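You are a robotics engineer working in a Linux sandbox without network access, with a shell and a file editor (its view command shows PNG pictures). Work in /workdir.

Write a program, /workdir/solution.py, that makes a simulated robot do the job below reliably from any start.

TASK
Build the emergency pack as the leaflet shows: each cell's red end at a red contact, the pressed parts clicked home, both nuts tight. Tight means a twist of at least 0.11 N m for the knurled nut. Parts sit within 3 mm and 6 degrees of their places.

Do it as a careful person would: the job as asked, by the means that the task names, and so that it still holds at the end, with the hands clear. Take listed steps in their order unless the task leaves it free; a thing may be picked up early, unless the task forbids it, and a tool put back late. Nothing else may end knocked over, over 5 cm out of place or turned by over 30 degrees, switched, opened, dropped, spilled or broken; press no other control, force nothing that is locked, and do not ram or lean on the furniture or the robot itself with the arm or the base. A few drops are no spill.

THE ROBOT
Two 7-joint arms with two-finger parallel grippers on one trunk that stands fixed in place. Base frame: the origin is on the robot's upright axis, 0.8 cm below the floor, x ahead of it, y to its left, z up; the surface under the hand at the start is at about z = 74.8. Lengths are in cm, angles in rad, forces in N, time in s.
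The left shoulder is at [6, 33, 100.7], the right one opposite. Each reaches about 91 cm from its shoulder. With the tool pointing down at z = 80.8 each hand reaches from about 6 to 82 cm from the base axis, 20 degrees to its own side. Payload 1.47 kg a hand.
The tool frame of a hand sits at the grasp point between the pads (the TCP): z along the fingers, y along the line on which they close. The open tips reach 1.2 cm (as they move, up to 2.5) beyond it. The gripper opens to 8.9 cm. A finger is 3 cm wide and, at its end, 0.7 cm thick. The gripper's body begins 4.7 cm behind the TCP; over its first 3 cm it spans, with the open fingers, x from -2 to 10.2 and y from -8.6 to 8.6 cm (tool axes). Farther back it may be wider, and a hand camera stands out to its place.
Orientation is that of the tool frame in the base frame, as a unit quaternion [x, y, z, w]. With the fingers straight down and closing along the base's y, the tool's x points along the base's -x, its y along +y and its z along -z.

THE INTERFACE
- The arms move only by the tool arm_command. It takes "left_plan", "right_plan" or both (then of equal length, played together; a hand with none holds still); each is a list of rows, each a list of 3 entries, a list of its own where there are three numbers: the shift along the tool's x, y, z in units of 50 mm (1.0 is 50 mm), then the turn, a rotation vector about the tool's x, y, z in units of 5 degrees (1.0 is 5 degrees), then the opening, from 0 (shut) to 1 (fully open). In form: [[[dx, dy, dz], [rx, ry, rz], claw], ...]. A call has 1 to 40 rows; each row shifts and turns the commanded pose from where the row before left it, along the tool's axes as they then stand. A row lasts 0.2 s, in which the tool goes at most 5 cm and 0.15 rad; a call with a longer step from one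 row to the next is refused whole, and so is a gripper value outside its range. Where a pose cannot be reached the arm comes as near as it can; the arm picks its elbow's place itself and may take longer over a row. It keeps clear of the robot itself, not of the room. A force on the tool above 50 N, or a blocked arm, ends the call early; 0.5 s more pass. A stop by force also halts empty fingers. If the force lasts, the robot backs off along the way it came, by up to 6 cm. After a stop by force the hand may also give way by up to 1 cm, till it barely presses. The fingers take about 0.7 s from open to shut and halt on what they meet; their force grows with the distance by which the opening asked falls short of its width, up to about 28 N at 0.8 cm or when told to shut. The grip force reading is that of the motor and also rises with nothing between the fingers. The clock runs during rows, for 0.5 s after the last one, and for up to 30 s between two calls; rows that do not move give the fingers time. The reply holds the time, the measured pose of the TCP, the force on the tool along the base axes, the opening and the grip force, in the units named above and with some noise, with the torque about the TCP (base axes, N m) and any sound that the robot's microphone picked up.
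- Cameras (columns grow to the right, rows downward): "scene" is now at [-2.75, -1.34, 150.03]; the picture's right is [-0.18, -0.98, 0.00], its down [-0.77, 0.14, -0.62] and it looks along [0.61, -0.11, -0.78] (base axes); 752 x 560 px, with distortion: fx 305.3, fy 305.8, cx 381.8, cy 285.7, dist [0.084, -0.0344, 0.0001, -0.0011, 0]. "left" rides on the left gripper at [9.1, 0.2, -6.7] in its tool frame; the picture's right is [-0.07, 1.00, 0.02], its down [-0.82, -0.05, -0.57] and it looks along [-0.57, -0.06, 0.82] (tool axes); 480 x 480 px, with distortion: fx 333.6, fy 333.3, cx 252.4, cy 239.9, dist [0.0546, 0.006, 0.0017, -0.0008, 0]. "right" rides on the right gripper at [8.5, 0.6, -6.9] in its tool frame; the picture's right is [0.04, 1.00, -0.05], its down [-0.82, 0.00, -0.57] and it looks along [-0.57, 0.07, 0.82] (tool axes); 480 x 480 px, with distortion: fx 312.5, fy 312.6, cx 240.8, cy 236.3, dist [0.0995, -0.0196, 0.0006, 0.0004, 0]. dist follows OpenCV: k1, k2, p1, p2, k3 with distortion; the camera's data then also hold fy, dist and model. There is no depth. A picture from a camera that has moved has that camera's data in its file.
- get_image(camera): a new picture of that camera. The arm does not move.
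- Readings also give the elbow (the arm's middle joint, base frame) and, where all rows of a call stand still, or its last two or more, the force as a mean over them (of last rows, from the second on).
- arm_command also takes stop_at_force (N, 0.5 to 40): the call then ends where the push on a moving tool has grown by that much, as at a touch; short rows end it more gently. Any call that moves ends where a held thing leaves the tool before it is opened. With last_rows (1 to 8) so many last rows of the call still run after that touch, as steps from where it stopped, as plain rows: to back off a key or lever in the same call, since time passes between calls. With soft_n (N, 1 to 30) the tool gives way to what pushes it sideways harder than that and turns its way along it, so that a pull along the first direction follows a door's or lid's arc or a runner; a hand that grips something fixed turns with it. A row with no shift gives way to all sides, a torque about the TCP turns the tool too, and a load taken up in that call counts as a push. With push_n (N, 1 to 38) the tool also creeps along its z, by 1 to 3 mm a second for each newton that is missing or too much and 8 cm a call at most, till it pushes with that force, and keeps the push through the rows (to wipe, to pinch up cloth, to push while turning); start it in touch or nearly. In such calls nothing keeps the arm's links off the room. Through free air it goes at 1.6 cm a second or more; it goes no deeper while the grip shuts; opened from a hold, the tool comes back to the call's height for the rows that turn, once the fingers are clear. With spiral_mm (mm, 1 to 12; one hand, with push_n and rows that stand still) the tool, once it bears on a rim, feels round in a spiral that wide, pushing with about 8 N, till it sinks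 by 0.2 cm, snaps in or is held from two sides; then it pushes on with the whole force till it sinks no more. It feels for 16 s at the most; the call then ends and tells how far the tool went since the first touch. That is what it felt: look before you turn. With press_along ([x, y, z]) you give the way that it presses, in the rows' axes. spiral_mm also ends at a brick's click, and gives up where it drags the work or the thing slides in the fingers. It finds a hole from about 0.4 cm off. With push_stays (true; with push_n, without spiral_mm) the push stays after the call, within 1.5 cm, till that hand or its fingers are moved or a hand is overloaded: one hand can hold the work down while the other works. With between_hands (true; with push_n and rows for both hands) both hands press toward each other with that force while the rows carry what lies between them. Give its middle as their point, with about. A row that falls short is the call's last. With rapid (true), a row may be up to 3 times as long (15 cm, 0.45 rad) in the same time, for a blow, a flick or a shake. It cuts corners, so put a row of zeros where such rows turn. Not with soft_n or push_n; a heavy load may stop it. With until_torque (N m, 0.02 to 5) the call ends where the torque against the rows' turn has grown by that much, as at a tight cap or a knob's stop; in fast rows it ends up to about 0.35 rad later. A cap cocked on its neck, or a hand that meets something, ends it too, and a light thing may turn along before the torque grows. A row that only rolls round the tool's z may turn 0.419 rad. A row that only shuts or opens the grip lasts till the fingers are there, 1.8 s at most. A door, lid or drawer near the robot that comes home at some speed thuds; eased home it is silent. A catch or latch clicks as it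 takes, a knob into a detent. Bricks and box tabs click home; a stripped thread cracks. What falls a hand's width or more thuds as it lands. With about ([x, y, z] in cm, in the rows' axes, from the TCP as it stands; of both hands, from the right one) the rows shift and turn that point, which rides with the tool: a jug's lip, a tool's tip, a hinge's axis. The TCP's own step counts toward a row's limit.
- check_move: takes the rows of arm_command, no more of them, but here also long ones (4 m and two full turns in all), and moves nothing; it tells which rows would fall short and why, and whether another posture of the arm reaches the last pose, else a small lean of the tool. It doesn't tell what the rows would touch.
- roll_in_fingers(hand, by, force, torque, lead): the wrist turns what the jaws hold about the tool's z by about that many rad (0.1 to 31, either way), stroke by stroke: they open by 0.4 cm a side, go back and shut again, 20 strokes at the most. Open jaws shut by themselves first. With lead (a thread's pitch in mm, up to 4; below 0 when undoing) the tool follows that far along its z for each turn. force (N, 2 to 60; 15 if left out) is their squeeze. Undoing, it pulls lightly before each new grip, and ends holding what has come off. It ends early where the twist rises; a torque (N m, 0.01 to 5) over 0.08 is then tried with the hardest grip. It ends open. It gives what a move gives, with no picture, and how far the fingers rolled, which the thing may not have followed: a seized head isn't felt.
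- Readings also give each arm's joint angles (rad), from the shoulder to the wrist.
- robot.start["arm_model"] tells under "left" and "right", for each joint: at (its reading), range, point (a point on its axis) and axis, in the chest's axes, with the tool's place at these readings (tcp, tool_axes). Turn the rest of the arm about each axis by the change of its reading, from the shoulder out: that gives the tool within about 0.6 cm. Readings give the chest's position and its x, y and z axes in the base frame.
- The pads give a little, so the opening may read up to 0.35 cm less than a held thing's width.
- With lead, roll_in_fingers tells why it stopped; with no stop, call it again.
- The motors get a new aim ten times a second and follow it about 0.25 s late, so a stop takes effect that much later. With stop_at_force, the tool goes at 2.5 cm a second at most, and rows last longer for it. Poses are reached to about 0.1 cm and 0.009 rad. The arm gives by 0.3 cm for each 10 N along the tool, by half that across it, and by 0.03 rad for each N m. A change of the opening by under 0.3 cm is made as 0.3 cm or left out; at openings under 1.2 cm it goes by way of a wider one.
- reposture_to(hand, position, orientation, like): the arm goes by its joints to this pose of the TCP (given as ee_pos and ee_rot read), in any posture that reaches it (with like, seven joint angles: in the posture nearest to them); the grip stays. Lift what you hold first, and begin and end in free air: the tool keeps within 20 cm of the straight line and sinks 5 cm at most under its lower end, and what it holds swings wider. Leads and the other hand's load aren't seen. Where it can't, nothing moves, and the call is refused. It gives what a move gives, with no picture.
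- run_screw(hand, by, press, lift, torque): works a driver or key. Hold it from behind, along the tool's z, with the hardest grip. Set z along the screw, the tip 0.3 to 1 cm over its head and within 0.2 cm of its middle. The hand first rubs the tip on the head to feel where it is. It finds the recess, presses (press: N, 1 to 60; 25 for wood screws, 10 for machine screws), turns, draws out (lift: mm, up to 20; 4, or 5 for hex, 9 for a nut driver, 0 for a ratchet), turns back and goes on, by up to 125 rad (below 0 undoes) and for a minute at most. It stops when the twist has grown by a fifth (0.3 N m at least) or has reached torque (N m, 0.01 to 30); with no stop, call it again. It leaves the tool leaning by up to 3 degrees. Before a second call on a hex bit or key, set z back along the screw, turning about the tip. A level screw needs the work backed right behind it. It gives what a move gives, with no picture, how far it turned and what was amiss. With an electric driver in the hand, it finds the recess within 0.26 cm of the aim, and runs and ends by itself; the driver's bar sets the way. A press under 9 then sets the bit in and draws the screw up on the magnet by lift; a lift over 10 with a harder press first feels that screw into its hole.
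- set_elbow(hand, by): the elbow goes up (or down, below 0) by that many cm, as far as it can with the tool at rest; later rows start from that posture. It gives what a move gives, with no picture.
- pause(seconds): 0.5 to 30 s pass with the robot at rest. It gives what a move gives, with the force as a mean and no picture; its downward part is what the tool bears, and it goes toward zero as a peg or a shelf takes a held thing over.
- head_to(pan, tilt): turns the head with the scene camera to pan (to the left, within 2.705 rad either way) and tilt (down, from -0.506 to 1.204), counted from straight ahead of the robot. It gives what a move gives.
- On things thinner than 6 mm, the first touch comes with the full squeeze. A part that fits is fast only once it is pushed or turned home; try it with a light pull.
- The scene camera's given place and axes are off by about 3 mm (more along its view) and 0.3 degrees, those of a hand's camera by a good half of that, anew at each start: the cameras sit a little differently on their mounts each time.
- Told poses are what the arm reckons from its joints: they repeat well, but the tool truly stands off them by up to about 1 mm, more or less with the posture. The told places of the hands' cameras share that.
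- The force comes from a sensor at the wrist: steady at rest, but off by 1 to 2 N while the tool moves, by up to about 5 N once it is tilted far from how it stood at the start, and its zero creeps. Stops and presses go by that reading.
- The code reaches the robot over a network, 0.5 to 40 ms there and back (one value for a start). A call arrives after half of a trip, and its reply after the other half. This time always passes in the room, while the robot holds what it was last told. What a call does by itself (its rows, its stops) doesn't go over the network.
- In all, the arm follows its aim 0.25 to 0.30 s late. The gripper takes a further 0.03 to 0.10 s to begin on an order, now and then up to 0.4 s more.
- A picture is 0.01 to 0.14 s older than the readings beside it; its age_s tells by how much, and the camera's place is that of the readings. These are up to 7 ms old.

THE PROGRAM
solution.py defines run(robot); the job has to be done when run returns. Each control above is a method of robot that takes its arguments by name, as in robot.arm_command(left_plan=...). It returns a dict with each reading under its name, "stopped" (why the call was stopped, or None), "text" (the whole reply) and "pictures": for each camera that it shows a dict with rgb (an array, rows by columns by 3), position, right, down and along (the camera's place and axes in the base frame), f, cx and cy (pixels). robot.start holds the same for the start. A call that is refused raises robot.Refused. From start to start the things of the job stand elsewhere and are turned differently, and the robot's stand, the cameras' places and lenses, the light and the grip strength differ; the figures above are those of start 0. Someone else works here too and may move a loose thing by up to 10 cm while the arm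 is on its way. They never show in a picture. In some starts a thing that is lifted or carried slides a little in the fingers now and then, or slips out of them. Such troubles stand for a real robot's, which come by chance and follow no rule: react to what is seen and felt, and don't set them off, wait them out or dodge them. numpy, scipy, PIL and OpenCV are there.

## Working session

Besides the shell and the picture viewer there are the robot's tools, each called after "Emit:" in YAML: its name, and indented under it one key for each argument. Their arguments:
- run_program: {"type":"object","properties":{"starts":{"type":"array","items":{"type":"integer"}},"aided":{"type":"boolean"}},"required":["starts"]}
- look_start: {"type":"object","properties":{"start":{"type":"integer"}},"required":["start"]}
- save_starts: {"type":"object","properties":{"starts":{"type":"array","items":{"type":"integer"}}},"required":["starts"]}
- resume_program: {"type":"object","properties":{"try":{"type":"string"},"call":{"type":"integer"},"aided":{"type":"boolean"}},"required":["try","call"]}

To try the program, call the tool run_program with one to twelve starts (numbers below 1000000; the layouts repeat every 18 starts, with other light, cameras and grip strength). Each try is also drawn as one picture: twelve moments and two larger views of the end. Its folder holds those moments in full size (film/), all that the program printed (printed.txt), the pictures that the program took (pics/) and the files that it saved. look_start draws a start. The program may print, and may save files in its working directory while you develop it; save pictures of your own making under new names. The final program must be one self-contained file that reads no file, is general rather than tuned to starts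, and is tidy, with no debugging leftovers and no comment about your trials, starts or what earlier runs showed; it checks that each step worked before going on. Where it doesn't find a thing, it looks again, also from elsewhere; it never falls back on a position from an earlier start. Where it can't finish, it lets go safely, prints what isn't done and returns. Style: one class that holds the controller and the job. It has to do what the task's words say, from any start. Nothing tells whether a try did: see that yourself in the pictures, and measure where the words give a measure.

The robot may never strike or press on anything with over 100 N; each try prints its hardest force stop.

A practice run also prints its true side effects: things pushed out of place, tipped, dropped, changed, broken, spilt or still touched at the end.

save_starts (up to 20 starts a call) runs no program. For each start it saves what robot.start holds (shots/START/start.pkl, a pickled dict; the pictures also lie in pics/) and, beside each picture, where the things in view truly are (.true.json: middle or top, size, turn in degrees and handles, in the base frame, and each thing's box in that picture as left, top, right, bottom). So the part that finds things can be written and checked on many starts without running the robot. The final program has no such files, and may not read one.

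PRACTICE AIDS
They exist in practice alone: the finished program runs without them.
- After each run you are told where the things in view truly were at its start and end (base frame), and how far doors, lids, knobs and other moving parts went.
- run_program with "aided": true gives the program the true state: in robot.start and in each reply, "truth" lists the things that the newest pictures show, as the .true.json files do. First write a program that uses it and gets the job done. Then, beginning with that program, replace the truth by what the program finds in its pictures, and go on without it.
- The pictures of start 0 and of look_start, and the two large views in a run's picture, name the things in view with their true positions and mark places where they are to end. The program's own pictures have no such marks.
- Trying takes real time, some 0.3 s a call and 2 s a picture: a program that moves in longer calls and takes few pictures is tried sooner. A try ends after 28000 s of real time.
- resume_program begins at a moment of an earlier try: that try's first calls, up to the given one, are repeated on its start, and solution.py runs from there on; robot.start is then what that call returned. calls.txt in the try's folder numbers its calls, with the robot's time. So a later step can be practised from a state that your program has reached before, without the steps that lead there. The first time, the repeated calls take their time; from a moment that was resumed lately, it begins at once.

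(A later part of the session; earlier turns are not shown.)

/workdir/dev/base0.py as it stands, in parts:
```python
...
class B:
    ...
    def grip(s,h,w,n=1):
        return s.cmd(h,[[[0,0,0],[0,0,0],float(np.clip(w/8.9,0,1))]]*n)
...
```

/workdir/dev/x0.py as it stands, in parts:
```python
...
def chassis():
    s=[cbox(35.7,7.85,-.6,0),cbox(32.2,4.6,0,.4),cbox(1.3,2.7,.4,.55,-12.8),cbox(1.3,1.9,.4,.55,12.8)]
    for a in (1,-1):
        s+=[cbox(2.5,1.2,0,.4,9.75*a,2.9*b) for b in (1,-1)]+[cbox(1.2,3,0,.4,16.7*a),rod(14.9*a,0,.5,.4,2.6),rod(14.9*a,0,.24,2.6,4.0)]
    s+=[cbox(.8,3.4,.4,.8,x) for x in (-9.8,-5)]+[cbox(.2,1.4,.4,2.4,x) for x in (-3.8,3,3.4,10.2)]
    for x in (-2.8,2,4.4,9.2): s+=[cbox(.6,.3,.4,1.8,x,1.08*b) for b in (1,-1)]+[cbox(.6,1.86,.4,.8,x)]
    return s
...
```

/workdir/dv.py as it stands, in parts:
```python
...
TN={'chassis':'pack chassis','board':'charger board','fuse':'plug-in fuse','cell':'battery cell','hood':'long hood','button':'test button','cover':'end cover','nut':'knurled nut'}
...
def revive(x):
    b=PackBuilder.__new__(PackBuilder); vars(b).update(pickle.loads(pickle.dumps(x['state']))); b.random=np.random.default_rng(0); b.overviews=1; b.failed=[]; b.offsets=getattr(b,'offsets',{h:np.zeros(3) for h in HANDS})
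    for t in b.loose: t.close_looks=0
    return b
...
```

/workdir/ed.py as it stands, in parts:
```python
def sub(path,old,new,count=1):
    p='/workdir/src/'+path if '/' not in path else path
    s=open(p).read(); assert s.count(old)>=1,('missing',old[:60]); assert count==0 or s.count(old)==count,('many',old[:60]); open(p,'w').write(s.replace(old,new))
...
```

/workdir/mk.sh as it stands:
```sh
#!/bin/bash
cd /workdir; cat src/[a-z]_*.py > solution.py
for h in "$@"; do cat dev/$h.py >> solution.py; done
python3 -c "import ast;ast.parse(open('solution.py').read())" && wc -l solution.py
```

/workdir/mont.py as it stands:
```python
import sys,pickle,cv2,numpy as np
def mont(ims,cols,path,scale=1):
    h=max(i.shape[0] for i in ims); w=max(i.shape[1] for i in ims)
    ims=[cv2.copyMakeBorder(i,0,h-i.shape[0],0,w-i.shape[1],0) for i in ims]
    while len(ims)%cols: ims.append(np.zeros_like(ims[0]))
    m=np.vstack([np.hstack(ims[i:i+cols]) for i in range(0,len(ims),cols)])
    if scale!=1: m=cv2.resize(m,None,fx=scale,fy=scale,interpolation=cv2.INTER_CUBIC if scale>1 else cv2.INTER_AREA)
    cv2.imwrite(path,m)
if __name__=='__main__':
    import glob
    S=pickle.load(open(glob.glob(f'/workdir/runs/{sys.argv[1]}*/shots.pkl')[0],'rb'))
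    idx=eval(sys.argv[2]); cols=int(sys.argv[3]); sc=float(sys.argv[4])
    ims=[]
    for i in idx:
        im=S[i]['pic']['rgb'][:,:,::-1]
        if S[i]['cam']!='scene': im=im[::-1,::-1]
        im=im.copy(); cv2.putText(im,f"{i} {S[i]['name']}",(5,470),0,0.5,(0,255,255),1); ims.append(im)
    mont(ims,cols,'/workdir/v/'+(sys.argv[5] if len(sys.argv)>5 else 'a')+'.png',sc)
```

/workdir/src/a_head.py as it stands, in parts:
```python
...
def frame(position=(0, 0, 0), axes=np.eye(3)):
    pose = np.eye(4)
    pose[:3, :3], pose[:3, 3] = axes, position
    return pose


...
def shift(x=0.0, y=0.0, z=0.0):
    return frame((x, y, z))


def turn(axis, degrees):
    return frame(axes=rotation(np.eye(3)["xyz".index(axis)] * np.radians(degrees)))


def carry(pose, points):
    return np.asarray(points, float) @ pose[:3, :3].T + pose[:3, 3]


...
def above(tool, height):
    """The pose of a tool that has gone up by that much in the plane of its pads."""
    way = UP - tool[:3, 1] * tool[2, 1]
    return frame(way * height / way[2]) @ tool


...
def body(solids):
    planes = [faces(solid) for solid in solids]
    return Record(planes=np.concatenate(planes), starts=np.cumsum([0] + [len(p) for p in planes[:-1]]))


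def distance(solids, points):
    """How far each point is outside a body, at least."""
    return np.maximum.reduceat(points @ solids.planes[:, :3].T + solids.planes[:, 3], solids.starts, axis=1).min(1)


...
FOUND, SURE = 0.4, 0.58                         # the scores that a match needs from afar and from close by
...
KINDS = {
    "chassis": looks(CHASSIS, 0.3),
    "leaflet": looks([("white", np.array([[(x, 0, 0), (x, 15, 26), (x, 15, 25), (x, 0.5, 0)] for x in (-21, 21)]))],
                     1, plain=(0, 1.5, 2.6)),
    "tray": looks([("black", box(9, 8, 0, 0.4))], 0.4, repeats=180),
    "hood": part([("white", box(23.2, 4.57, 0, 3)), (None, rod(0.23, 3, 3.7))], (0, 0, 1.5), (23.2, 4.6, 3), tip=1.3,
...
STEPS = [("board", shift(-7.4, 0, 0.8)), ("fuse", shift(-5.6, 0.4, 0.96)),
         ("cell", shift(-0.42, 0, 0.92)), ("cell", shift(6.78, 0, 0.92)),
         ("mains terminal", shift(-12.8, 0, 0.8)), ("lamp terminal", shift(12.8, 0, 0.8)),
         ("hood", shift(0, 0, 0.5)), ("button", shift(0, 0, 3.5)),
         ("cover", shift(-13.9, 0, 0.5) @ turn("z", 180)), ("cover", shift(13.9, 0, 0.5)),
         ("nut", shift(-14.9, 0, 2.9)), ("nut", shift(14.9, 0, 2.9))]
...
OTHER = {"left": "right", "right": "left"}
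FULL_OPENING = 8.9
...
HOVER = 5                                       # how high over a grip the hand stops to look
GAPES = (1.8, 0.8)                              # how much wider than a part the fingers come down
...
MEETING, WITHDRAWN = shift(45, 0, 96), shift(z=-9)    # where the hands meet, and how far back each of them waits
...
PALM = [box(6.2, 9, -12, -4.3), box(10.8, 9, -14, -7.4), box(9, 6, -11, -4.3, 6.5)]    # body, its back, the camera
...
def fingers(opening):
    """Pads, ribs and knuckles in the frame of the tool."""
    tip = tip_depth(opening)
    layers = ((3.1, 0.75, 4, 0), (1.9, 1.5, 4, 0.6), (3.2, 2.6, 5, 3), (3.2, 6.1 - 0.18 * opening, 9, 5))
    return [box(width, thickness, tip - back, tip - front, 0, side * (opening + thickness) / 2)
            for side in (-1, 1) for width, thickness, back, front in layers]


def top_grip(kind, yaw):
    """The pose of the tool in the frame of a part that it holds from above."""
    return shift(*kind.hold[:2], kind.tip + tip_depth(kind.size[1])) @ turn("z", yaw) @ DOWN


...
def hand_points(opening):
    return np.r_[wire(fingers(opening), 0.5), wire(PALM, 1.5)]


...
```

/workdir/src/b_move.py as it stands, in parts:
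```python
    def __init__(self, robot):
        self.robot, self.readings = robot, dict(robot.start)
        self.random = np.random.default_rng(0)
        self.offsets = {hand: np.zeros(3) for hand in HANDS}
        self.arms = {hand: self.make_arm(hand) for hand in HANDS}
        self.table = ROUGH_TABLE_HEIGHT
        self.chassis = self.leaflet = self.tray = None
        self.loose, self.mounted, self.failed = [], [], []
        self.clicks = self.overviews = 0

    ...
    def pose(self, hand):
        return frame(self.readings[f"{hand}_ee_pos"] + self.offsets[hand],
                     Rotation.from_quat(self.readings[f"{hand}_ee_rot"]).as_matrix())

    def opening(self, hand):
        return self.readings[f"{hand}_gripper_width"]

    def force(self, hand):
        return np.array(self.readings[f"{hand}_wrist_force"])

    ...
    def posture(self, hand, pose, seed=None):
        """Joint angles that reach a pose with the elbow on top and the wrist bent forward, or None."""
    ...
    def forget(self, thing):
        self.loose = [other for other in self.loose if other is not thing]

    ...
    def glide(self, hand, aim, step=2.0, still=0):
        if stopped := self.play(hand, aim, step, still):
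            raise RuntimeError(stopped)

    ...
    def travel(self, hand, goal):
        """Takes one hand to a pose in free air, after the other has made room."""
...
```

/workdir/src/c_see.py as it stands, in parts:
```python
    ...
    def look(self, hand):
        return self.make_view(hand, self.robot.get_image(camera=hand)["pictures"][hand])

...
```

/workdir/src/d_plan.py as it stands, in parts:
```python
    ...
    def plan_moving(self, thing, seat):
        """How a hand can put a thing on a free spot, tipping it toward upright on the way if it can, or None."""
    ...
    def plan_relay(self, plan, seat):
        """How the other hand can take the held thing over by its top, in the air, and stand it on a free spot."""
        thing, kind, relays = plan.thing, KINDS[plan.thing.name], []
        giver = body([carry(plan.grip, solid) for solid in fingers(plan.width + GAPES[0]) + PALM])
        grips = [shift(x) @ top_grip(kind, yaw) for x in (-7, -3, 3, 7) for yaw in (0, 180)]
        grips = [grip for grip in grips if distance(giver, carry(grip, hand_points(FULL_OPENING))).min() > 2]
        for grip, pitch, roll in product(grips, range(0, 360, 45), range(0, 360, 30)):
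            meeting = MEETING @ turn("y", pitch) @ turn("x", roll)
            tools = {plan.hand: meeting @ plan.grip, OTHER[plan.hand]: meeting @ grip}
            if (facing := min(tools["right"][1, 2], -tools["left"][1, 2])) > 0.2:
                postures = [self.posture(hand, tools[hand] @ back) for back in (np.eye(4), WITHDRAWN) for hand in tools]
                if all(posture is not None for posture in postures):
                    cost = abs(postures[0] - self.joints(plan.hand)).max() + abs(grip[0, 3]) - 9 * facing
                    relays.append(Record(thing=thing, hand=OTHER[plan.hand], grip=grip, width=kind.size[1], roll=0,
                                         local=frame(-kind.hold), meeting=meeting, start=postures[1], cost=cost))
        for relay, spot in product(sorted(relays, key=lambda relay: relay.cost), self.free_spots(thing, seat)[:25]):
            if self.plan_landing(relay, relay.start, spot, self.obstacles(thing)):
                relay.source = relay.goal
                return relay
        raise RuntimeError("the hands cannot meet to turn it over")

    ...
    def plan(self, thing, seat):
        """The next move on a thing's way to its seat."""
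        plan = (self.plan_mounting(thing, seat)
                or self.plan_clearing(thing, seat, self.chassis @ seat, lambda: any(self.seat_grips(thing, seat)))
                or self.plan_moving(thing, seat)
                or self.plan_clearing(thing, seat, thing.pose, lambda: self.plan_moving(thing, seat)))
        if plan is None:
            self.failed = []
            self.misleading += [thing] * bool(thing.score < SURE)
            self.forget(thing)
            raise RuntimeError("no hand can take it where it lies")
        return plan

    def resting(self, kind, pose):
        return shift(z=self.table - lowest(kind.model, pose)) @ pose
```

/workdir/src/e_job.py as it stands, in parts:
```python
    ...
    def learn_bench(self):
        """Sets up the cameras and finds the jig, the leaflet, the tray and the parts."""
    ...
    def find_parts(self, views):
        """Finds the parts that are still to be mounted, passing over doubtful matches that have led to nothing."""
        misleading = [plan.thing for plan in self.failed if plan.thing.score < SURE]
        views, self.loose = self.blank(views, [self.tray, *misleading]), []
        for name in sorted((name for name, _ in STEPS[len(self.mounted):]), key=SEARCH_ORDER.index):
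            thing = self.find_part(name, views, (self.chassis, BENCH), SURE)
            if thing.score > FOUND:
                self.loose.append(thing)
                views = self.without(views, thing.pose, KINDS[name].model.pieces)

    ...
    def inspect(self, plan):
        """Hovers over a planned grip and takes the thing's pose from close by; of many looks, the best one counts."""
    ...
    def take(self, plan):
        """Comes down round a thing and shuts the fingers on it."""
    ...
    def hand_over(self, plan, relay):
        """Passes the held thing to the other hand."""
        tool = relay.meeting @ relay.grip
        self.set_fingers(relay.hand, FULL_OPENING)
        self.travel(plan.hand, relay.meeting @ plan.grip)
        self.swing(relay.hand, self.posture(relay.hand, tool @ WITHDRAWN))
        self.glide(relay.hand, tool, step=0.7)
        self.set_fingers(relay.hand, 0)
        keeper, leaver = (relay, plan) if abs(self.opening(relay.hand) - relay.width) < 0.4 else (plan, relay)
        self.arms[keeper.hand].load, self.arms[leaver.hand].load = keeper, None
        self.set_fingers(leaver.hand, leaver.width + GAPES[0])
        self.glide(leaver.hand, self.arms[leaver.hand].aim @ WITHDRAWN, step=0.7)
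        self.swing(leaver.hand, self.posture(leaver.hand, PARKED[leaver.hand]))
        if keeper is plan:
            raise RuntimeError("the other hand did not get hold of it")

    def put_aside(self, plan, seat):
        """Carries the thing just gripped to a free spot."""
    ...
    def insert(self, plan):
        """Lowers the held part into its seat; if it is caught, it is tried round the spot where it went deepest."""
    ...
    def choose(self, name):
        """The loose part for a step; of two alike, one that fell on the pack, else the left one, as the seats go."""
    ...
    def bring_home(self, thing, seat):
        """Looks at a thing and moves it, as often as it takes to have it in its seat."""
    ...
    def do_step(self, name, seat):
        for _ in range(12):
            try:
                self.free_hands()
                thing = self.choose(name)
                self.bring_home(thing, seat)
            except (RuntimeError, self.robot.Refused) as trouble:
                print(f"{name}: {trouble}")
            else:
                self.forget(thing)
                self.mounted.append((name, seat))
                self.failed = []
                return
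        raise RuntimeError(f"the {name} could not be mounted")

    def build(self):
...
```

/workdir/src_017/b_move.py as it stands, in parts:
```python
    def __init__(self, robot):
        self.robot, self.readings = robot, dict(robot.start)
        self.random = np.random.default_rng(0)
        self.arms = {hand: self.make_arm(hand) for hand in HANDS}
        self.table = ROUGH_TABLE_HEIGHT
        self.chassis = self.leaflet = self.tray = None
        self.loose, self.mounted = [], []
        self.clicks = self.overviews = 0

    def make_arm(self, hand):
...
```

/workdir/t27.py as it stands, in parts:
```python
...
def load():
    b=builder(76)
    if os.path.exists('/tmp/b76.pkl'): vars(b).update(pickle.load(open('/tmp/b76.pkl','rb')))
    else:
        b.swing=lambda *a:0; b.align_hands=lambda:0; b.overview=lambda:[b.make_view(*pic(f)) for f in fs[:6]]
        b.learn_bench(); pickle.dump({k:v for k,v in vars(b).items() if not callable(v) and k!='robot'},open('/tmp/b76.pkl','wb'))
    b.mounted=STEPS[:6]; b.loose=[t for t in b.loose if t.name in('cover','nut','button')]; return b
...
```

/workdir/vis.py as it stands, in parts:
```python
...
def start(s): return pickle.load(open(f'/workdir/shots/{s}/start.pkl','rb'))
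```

```bash
cd /workdir && export OMP_NUM_THREADS=1 && cat > /tmp/x.py <<'E'
import sys; sys.path.insert(0,'/workdir')
from t27 import *
K=KINDS['hood']; seat=STEPS[6][1]; b=load(); base=list(b.loose)
def rest(x,y,yaw,roll): return b.resting(K,shift(x,y)@turn('z',yaw)@turn('x',roll)@frame(-K.hold))
th=Record(name='hood',pose=rest(74,3,95,-90),score=1,merit=1,close_looks=0); b.loose=base+[th]; p=b.plan(th,seat)
giver = body([carry(p.grip, solid) for solid in fingers(p.width + GAPES[0]) + PALM])
print(p.grip,[round(distance(giver,carry(shift(x)@top_grip(K,y),hand_points(FULL_OPENING))).min(),1) for x in (-7,-3,3,7) for y in (0,180)])
for pitch,roll in product(range(0,360,45),range(0,360,30)):
    m=MEETING@turn('y',pitch)@turn('x',roll); L=m@p.grip; R=m@shift(-7)@top_grip(K,0)
    if min(R[1,2],-L[1,2])>.2: print(pitch,roll,L[:3,2],[int(b.posture(h,T@k) is not None) for k in (np.eye(4),WITHDRAWN) for h,T in (('left',L),('right',R))],b.posture('left',L@turn('z',180)))
E
python3 /tmp/x.py
```

```text
[[-0.98  0.   -0.17  4.26]
 [-0.17  0.    0.98 -1.8 ]
 [ 0.    1.   -0.    1.85]
 [ 0.    0.    0.    1.  ]] [np.float64(0.8), np.float64(0.7), np.float64(0.5), np.float64(0.5), np.float64(-1.2), np.float64(-1.2), np.float64(-1.4), np.float64(-1.4)]
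0 120 [-0.17 -0.49  0.85] [1, 1, 1, 1] [ 0.32  1.23  0.    1.58  2.04  2.51 -1.28]
0 150 [-0.17 -0.85  0.49] [1, 1, 1, 1] [ 0.16  0.85  0.    1.9   1.75  2.06 -1.23]
45 120 [ 0.48 -0.49  0.73] [0, 0, 0, 1] None
45 150 [ 0.23 -0.85  0.47] [0, 0, 1, 0] None
90 120 [ 0.85 -0.49  0.17] [0, 1, 0, 0] [ 0.95  0.26  0.    2.74 -2.72  1.61 -0.06]
90 150 [ 0.49 -0.85  0.17] [0, 0, 0, 0] [0.43 0.26 0.   2.73 2.53 1.62 0.09]
135 120 [ 0.73 -0.49 -0.48] [0, 1, 1, 1] None
135 150 [ 0.47 -0.85 -0.23] [1, 0, 0, 1] [ 0.59 -0.22  0.    2.73  2.48  0.81  1.06]
180 120 [ 0.17 -0.49 -0.85] [1, 1, 1, 1] [ 0.71 -0.24  0.    2.42  0.54  0.54 -2.8 ]
180 150 [ 0.17 -0.85 -0.49] [1, 1, 1, 1] [ 0.54 -0.27  0.    2.55  1.58  0.7   2.53]
225 120 [-0.48 -0.49 -0.73] [1, 1, 1, 1] [ 0.42  0.25  0.    1.72  0.7   1.5  -2.64]
225 150 [-0.23 -0.85 -0.47] [1, 1, 1, 1] None
270 120 [-0.85 -0.49 -0.17] [1, 1, 0, 1] [ 0.28  0.91  0.    1.04  1.04  2.18 -2.19]
270 150 [-0.49 -0.85 -0.17] [1, 1, 1, 0] [ 0.19  0.45  0.    1.79  1.22  1.72 -2.3 ]
315 120 [-0.73 -0.49  0.48] [1, 1, 0, 1] [ 0.25  1.29  0.    0.96  1.59  2.43 -1.63]
315 150 [-0.47 -0.85  0.23] [1, 1, 1, 1] [ 0.15  0.76  0.    1.67  1.45  1.97 -1.74]
```

```bash
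cd /workdir && export OMP_NUM_THREADS=1 && cat > /tmp/e.py <<'E'
import sys; sys.path.insert(0,'/workdir')
from ed import *
sub('d_plan.py','for x in (-7, -3, 3, 7)','for x in (-8, -3, 3, 8)')
sub('d_plan.py','''        grips = [grip for grip in grips if distance(giver, carry(grip, hand_points(FULL_OPENING))).min() > 2]
''','''        grips = [grip for grip in grips if distance(giver, carry(grip, hand_points(kind.size[1] + GAPES[0]))).min() > 1]
''')
sub('e_job.py','self.set_fingers(relay.hand, FULL_OPENING)','self.set_fingers(relay.hand, relay.width + GAPES[0])')
sub('d_plan.py','''            self.misleading += [thing] * bool(thing.score < SURE)
''','')
sub('b_move.py','''        self.loose, self.mounted, self.failed = [], [], []
''','''        self.loose, self.mounted = [], []
        self.tried, self.failed = [], []    # the things and the plans that have come to nothing in this step
''')
sub('e_job.py','[plan.thing for plan in self.failed if plan.thing.score < SURE]','[thing for thing in self.tried if thing.score < SURE]')
sub('e_job.py','''            self.failed = []
            raise RuntimeError("it is not to be seen''','''            self.tried = []
            raise RuntimeError("it is not to be seen''')
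sub('e_job.py','''                self.bring_home(thing, seat)
''','''                self.tried.append(thing)
                self.bring_home(thing, seat)
''')
sub('e_job.py','''                self.failed = []
                return
''','''                self.tried, self.failed = [], []
                return
''')
E
python3 /tmp/e.py; rm /tmp/b76.pkl; sed -i 's/b.failed=\[\];/b.failed=[]; b.tried=[];/' dv.py; python3 t30.py | grep -c FAIL
cat > dev/hood.py <<'E'
class Drop(Dev):
    """lets the hood fall over the pack a few times"""
    drops=0
    def sight_pack(s,hand,hover,*a,**k):
        arm=s.arms[hand]
        if not hasattr(s,'rng'): s.rng=np.random.default_rng(int(s.robot.start['pictures']['left']['rgb'].astype(int).sum())+SALT)
        if arm.load and arm.load.thing.name=='hood' and s.drops<DROPS:
            plan=arm.load
            d=s.chassis[:3,:3]@s.rng.uniform((-3,-4,0),(3,3,4))
            s.travel(hand,frame(d)@hover@turn('z',s.rng.normal()*10)); s.drops+=1; arm.load=None; s.set_fingers(hand,s.opening(hand)+1); s.forget(plan.thing)
            s.glide(hand,shift(z=3)@arm.aim,still=10); s.what='dropped '+plan.thing.name; s.look(hand)
            s.log('DROP',plan.thing.name,[(carry(inv(s.chassis),t['centre']),t['tilt']) for t in s.truth if t['name']==TN.get(plan.thing.name,plan.thing.name)])
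            plan.hand=None; s.failed=[]
            raise RuntimeError('dropped on purpose')
        return super().sight_pack(hand,hover,*a,**k)
    def hand_over(s,plan,relay):
        s.log(' RELAY',plan.hand,relay.meeting[:3,0],relay.grip[0,3]); s.what='relay'
        super().hand_over(plan,relay); s.log(' RELAYED',s.opening(relay.hand)); s.what='take'
    def set_fingers(s,hand,opening):
        super().set_fingers(hand,opening)
        if s.what=='relay' and opening==0: s.log('  both',s.opening(hand),s.force(hand),s.force(OTHER[hand])); s.robot.get_image(camera='scene'); s.calls+=1
    def do_step(s,name,seat):
        if name=='button': raise RuntimeError('enough')
        super().do_step(name,seat)
SALT,DROPS=0,3
def run(robot):
    b=Drop(robot); b.build(); b.log('end',len(b.mounted),'real %.0f'%(time.time()-b.t0))
E
./mk.sh harness hood
```

```text
0
1558 solution.py
```

```bash
cd /workdir && cat > dev/flip.py <<'E'
DROPS=0
def run(robot):
    b=Drop(robot); b.learn_bench(); th=b.choose('hood'); seat=STEPS[6][1]
    b.inspect(b.plan(th,seat)); th.pose=th.pose@shift(z=1.5)@turn('x',180)@shift(z=-1.5)
    try:
        p=b.plan_moving(th,seat); b.set_fingers(p.hand,p.width+p.gape); b.travel(p.hand,above(p.source@p.grip,HOVER)); b.take(p); b.put_aside(p,seat)
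        b.forget(th); STEPS[:]=[STEPS[6],*STEPS[:6],*STEPS[7:]]; b.do_step('hood',seat)
    except (RuntimeError,robot.Refused) as e: print('STOP',e)
    b.log('end')
E
./mk.sh harness hood flip
```

```text
1567 solution.py
```

Emit:
run_program:
  starts: [9,15]
  aided: true

```text
start 9: the program ran to its end; ended at 436 s after 231 calls; force stops 0; side effects: none; picture: runs/027_start9/film.png
truly, at the start (base frame, cm): end cover middle [76.6, -26.6, 75.3], turned -83.0 degrees; end cover middle [48.4, 28.6, 75.3], turned 77.0 degrees; charger board middle [48.0, 0.8, 74.9], turned 145.0 degrees; plug-in fuse middle [77.7, -9.5, 74.6], turned 51.0 degrees; battery cell middle [48.9, 38.7, 75.0], turned 153.0 degrees; battery cell middle [70.4, 58.8, 75.0], turned -172.0 degrees; mains terminal middle [69.2, -11.6, 74.8], turned -29.0 degrees; lamp terminal middle [78.0, 16.4, 74.8], turned 68.0 degrees; long hood middle [47.6, 9.5, 75.9], turned 38.0 degrees; test button middle [53.7, 33.0, 74.7], turned -81.0 degrees; knurled nut middle [55.5, -22.1, 75.2], turned -163.0 degrees; knurled nut middle [69.4, -21.8, 75.2], turned -179.0 degrees; pack chassis middle [64.2, 10.5, 76.7], turned -90.0 degrees
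truly, at the end (base frame, cm): end cover middle [76.6, -26.6, 75.3], turned -83.0 degrees; end cover middle [48.4, 28.6, 75.3], turned 77.0 degrees; charger board middle [48.0, 0.8, 74.9], turned 145.0 degrees; plug-in fuse middle [77.7, -9.5, 74.6], turned 51.0 degrees; battery cell middle [48.9, 38.7, 75.0], turned 153.0 degrees; battery cell middle [70.4, 58.8, 75.0], turned -172.0 degrees; mains terminal middle [69.2, -11.6, 74.8], turned -29.0 degrees; lamp terminal middle [78.0, 16.4, 74.8], turned 68.0 degrees; long hood middle [64.1, 10.5, 77.0], turned 90.0 degrees; test button middle [53.7, 33.0, 74.7], turned -81.0 degrees; knurled nut middle [55.5, -22.1, 75.2], turned -163.0 degrees; knurled nut middle [69.4, -21.8, 75.2], turned -179.0 degrees; pack chassis middle [64.1, 10.5, 76.7], turned -90.0 degrees; leaflet middle [93.8, 3.1, 87.3], turned -85.0 degrees
hood: the fingers did not close on it

start 15: the program ran to its end; ended at 373 s after 204 calls; force stops 0; side effects: none; picture: runs/027_start15/film.png
truly, at the start (base frame, cm): end cover middle [73.8, 54.2, 74.9], turned -18.0 degrees; end cover middle [54.4, -13.7, 74.9], turned -5.0 degrees; charger board middle [43.1, 41.8, 74.5], turned -94.0 degrees; plug-in fuse middle [35.9, -27.7, 74.2], turned -142.0 degrees; battery cell middle [67.5, 29.6, 74.6], turned -132.0 degrees; battery cell middle [67.9, 40.0, 74.9], turned 108.0 degrees; mains terminal middle [74.3, 1.9, 74.4], turned -139.0 degrees; lamp terminal middle [54.2, -25.4, 74.4], turned 48.0 degrees; long hood middle [67.1, 10.9, 75.5], turned 101.0 degrees; test button middle [72.9, 18.8, 74.3], turned -165.0 degrees; knurled nut middle [46.5, 10.2, 74.8], turned 5.0 degrees; knurled nut middle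 [67.2, -7.8, 74.8], turned -70.0 degrees; pack chassis middle [57.0, 11.5, 76.3], turned -89.0 degrees
truly, at the end (base frame, cm): end cover middle [73.8, 54.2, 74.9], turned -18.0 degrees; end cover middle [54.4, -13.7, 74.9], turned -5.0 degrees; charger board middle [43.1, 41.8, 74.5], turned -94.0 degrees; plug-in fuse middle [35.9, -27.7, 74.2], turned -142.0 degrees; battery cell middle [67.5, 29.6, 74.6], turned -132.0 degrees; battery cell middle [67.9, 40.0, 74.9], turned 108.0 degrees; lamp terminal middle [54.2, -25.4, 74.4], turned 48.0 degrees; long hood middle [57.0, 11.5, 76.6], turned 91.0 degrees; knurled nut middle [46.5, 10.2, 74.8], turned 5.0 degrees; knurled nut middle [67.2, -7.8, 74.8], turned -70.0 degrees; pack chassis middle [57.0, 11.5, 76.3], turned -89.0 degrees; leaflet middle [90.5, 11.8, 86.9], turned -89.0 degrees
```

```bash
cd /workdir && for s in 9 15; do grep -v "held\|spot\|  pack\|parts\|table" runs/027_start$s/log.txt | cut -c1-175; echo; done; python3 - <<'E'
import cv2,glob
from mont import mont
mont([cv2.imread(f)[100:400,130:630] for f in sorted(glob.glob('runs/027_*/pics/*scene.png')) if '000_' not in f],4,'v/a.png',.6)
E
```

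```text
53/12 t108  inspect hood left (47.59,9.52,74.16 yaw 37.7 tilt 0.1) d 0.0 sc [0.91] err [-0.01  0.02  0.03] tyaw 38.0 ttilt 0
58/12 t119  take left move [ 0.    0.   -0.17  0.  ] roll 0 to (39.17,7.38,77.84 yaw 60.0 tilt 180.0) gape 1.8 w 4.59/4.57 g 28.1 off [-0.04 -0.    0.09] [ 2.27 -0.03  0.55 -1
59/12 t120  RELAY left [-1.  0. -0.] 3.0
74/12 t144   both 4.59 [0.5 0.  0.6] [-0.1  0.1  3.3]
79/12 t152  RELAYED 4.59
90/12 t169    touch 1.65 above aim [-0.2 -0.2  0.4]
125/20 t232  inspect hood right (39.16,-4.78,77.64 yaw 150.1 tilt 176.7) d 0.9 sc [0.92] err [-0.09 -0.11 -0.06] tyaw -30.0 ttilt 180
133/22 t259  inspect hood right (39.14,-4.78,77.72 yaw 150.1 tilt 161.6) d 0.1 sc [0.88] err [0.07 0.23 0.12] tyaw -30.0 ttilt 180
137/22 t269  take right move [ 0.    0.   -0.17  0.  ] roll 0 to (39.17,7.38,77.84 yaw -120.0 tilt 180.0) gape 1.8 w 6.39/4.57 g 0.0 off [0. 0. 0.] [2.52 0.68 0.14 0.52]
137/22 t269 TROUBLE hood the fingers did not close on it
143/24 t275  inspect hood right (39.40,-3.15,77.62 yaw 150.2 tilt 160.2) d 1.7 sc [0.84] err [-0.45  0.41  0.62] tyaw -30.0 ttilt 162
150/26 t299  inspect hood right (39.92,-3.48,77.71 yaw -29.9 tilt 162.0) d 0.6 sc [0.97] err [0.09 0.12 0.72] tyaw -30.0 ttilt 162
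155/28 t304  inspect hood right (39.92,-3.48,77.71 yaw -29.9 tilt 162.0) d 0.0 sc [-0.95] err [0.09 0.12 0.72] tyaw -30.0 ttilt 162
158/28 t325  take right move [180.     0.    -0.17   0.  ] roll 0 to (42.17,-7.62,77.84 yaw -30.0 tilt 180.0) gape 1.8 w 4.59/4.57 g 27.8 off [-0.01  0.    0.08] [ 2.05 -0.12 
159/28 t327  RELAY right [-1.  0. -0.] 3.0
176/28 t354   both 4.59 [ 0.  -0.2  0.7] [ 0.3  0.  -0.6]
181/28 t363  RELAYED 4.59
194/28 t386    touch 0.86 above aim [0.  0.  0.2]
201/30 t394  inspect hood left (42.30,-7.61,74.14 yaw 150.1 tilt 0.0) d 0.1 sc [0.95] err [-0.1  -0.01  0.03] tyaw 150.0 ttilt 0
204/30 t401  take left mount gape 1.8 w 4.59/4.60 g 27.8 off [0.03 0.   0.03] [ 1.92 -0.32  0.73  0.53]
207/31 t404    OFF left (0.00,0.01,0.21 yaw -0.1 tilt 0.2) [ 0.42  0.41  0.46  1.91 -0.23  0.87  0.48]
212/32 t410    OFF left (-0.02,-0.01,0.21 yaw -0.1 tilt 0.3) [-0.06  0.4   0.54  1.94 -0.26  0.87 -0.95]
214/32 t412    OFF left (-0.12,-0.03,0.21 yaw -0.1 tilt 0.3) [-0.    0.68  0.49  1.5  -0.35  1.04 -0.99]
215/32 t413    OFF left (-0.07,0.06,0.19 yaw -0.1 tilt 0.1) [ 0.01  0.72  0.48  1.5  -0.36  1.01 -0.99]
217/33 t415    OFF left (-0.02,-0.00,0.22 yaw 0.0 tilt 0.1) [ 0.01  0.74  0.47  1.51 -0.38  0.98 -0.98]
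218/33 t421   insert hood [0.12]
227/33 t431    | heard: snap [ 0.7  0.5 20.2] w 4.59 z 78.82
228/33 t433   press click peak [ 0.7  0.5 20.2] z [ 0.07  0.07 -0.01 -0.  ] end [0.  0.3 0.4] n 11
231/34 t436  seat hood (0.03,-0.01,0.04 yaw -0.0 tilt 0.1) sup 0.35 err [ 0.02 -0.1   0.04] tyaw 90.0 ttilt 0
231/34 t436 end

51/12 t102  inspect hood left (67.13,10.84,73.71 yaw -79.1 tilt 0.1) d 0.2 sc [0.94] err [ 0.03 -0.06 -0.02] tyaw 101.0 ttilt 0
56/12 t112  take left move [ 0.    0.   -0.17  0.  ] roll 0 to (41.18,-0.77,77.40 yaw -60.0 tilt 180.0) gape 1.8 w 4.61/4.57 g 27.1 off [-0.03  0.    0.09] [ 1.49 -0.    0.86 
57/12 t114  RELAY left [-0.  0.  1.] 3.0
59/12 t118    OFF left (-0.01,-0.02,0.21 yaw 0.1 tilt 0.1) [ 0.3   0.64 -0.    1.49  0.    1.01  2.05]
74/12 t141   both 4.61 [-0.8  1.2  0.7] [-0.1  0.4  0. ]
79/12 t148  RELAYED 4.61
87/12 t162    touch 1.56 above aim [-0.2  0.1  0. ]
120/20 t221  inspect hood left (41.33,2.08,77.46 yaw 120.0 tilt 179.7) d 3.0 sc [0.93] err [ 0.14 -0.02  0.06] tyaw -60.0 ttilt 180
127/22 t244  inspect hood left (41.32,2.06,77.46 yaw 120.0 tilt 179.7) d 0.0 sc [0.91] err [ 0.13 -0.04  0.05] tyaw -60.0 ttilt 180
130/22 t266  take left move [ 0.    0.   -0.17  0.  ] roll 0 to (41.18,-0.77,77.40 yaw 120.0 tilt 180.0) gape 1.8 w 4.61/4.57 g 28.1 off [0.   0.   0.07] [ 2.09 -0.03  0.63 -0
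131/22 t268  RELAY left [-1.  0. -0.] 3.0
144/22 t289   both 4.61 [-1.3  1.3  0.5] [ 0.3 -0.1  0.4]
149/22 t296  RELAYED 4.61
162/22 t316    touch 1.14 above aim [-0.1  0.  -0.3]
175/24 t333  inspect hood left (41.32,-0.84,73.73 yaw 120.3 tilt 0.2) d 0.2 sc [0.93] err [ 0.12 -0.03 -0.02] tyaw 120.0 ttilt 0
178/24 t340  take left mount gape 1.8 w 4.61/4.60 g 27.9 off [0.04 0.   0.04] [ 2.17 -0.02  0.59 -0.27]
191/27 t358   insert hood [0.15]
200/27 t368    | heard: snap [-2.4  0.8 23.4] w 4.61 z 78.43
201/27 t370   press click peak [-2.4  0.8 23.4] z [0.11 0.1  0.04 0.07] end [-2.2  0.2  1.5] n 11
204/28 t373  seat hood (0.05,-0.01,0.09 yaw -0.1 tilt 0.1) sup 0.91 err [ 0.18 -0.01  0.  ] tyaw 91.0 ttilt 0
204/28 t373 end
```

View /workdir/v/a.png

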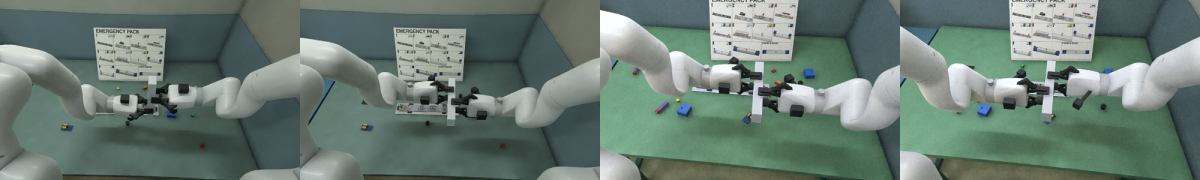

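```bash
cd /workdir && ./mk.sh harness hood
```

```text
1558 solution.py
```

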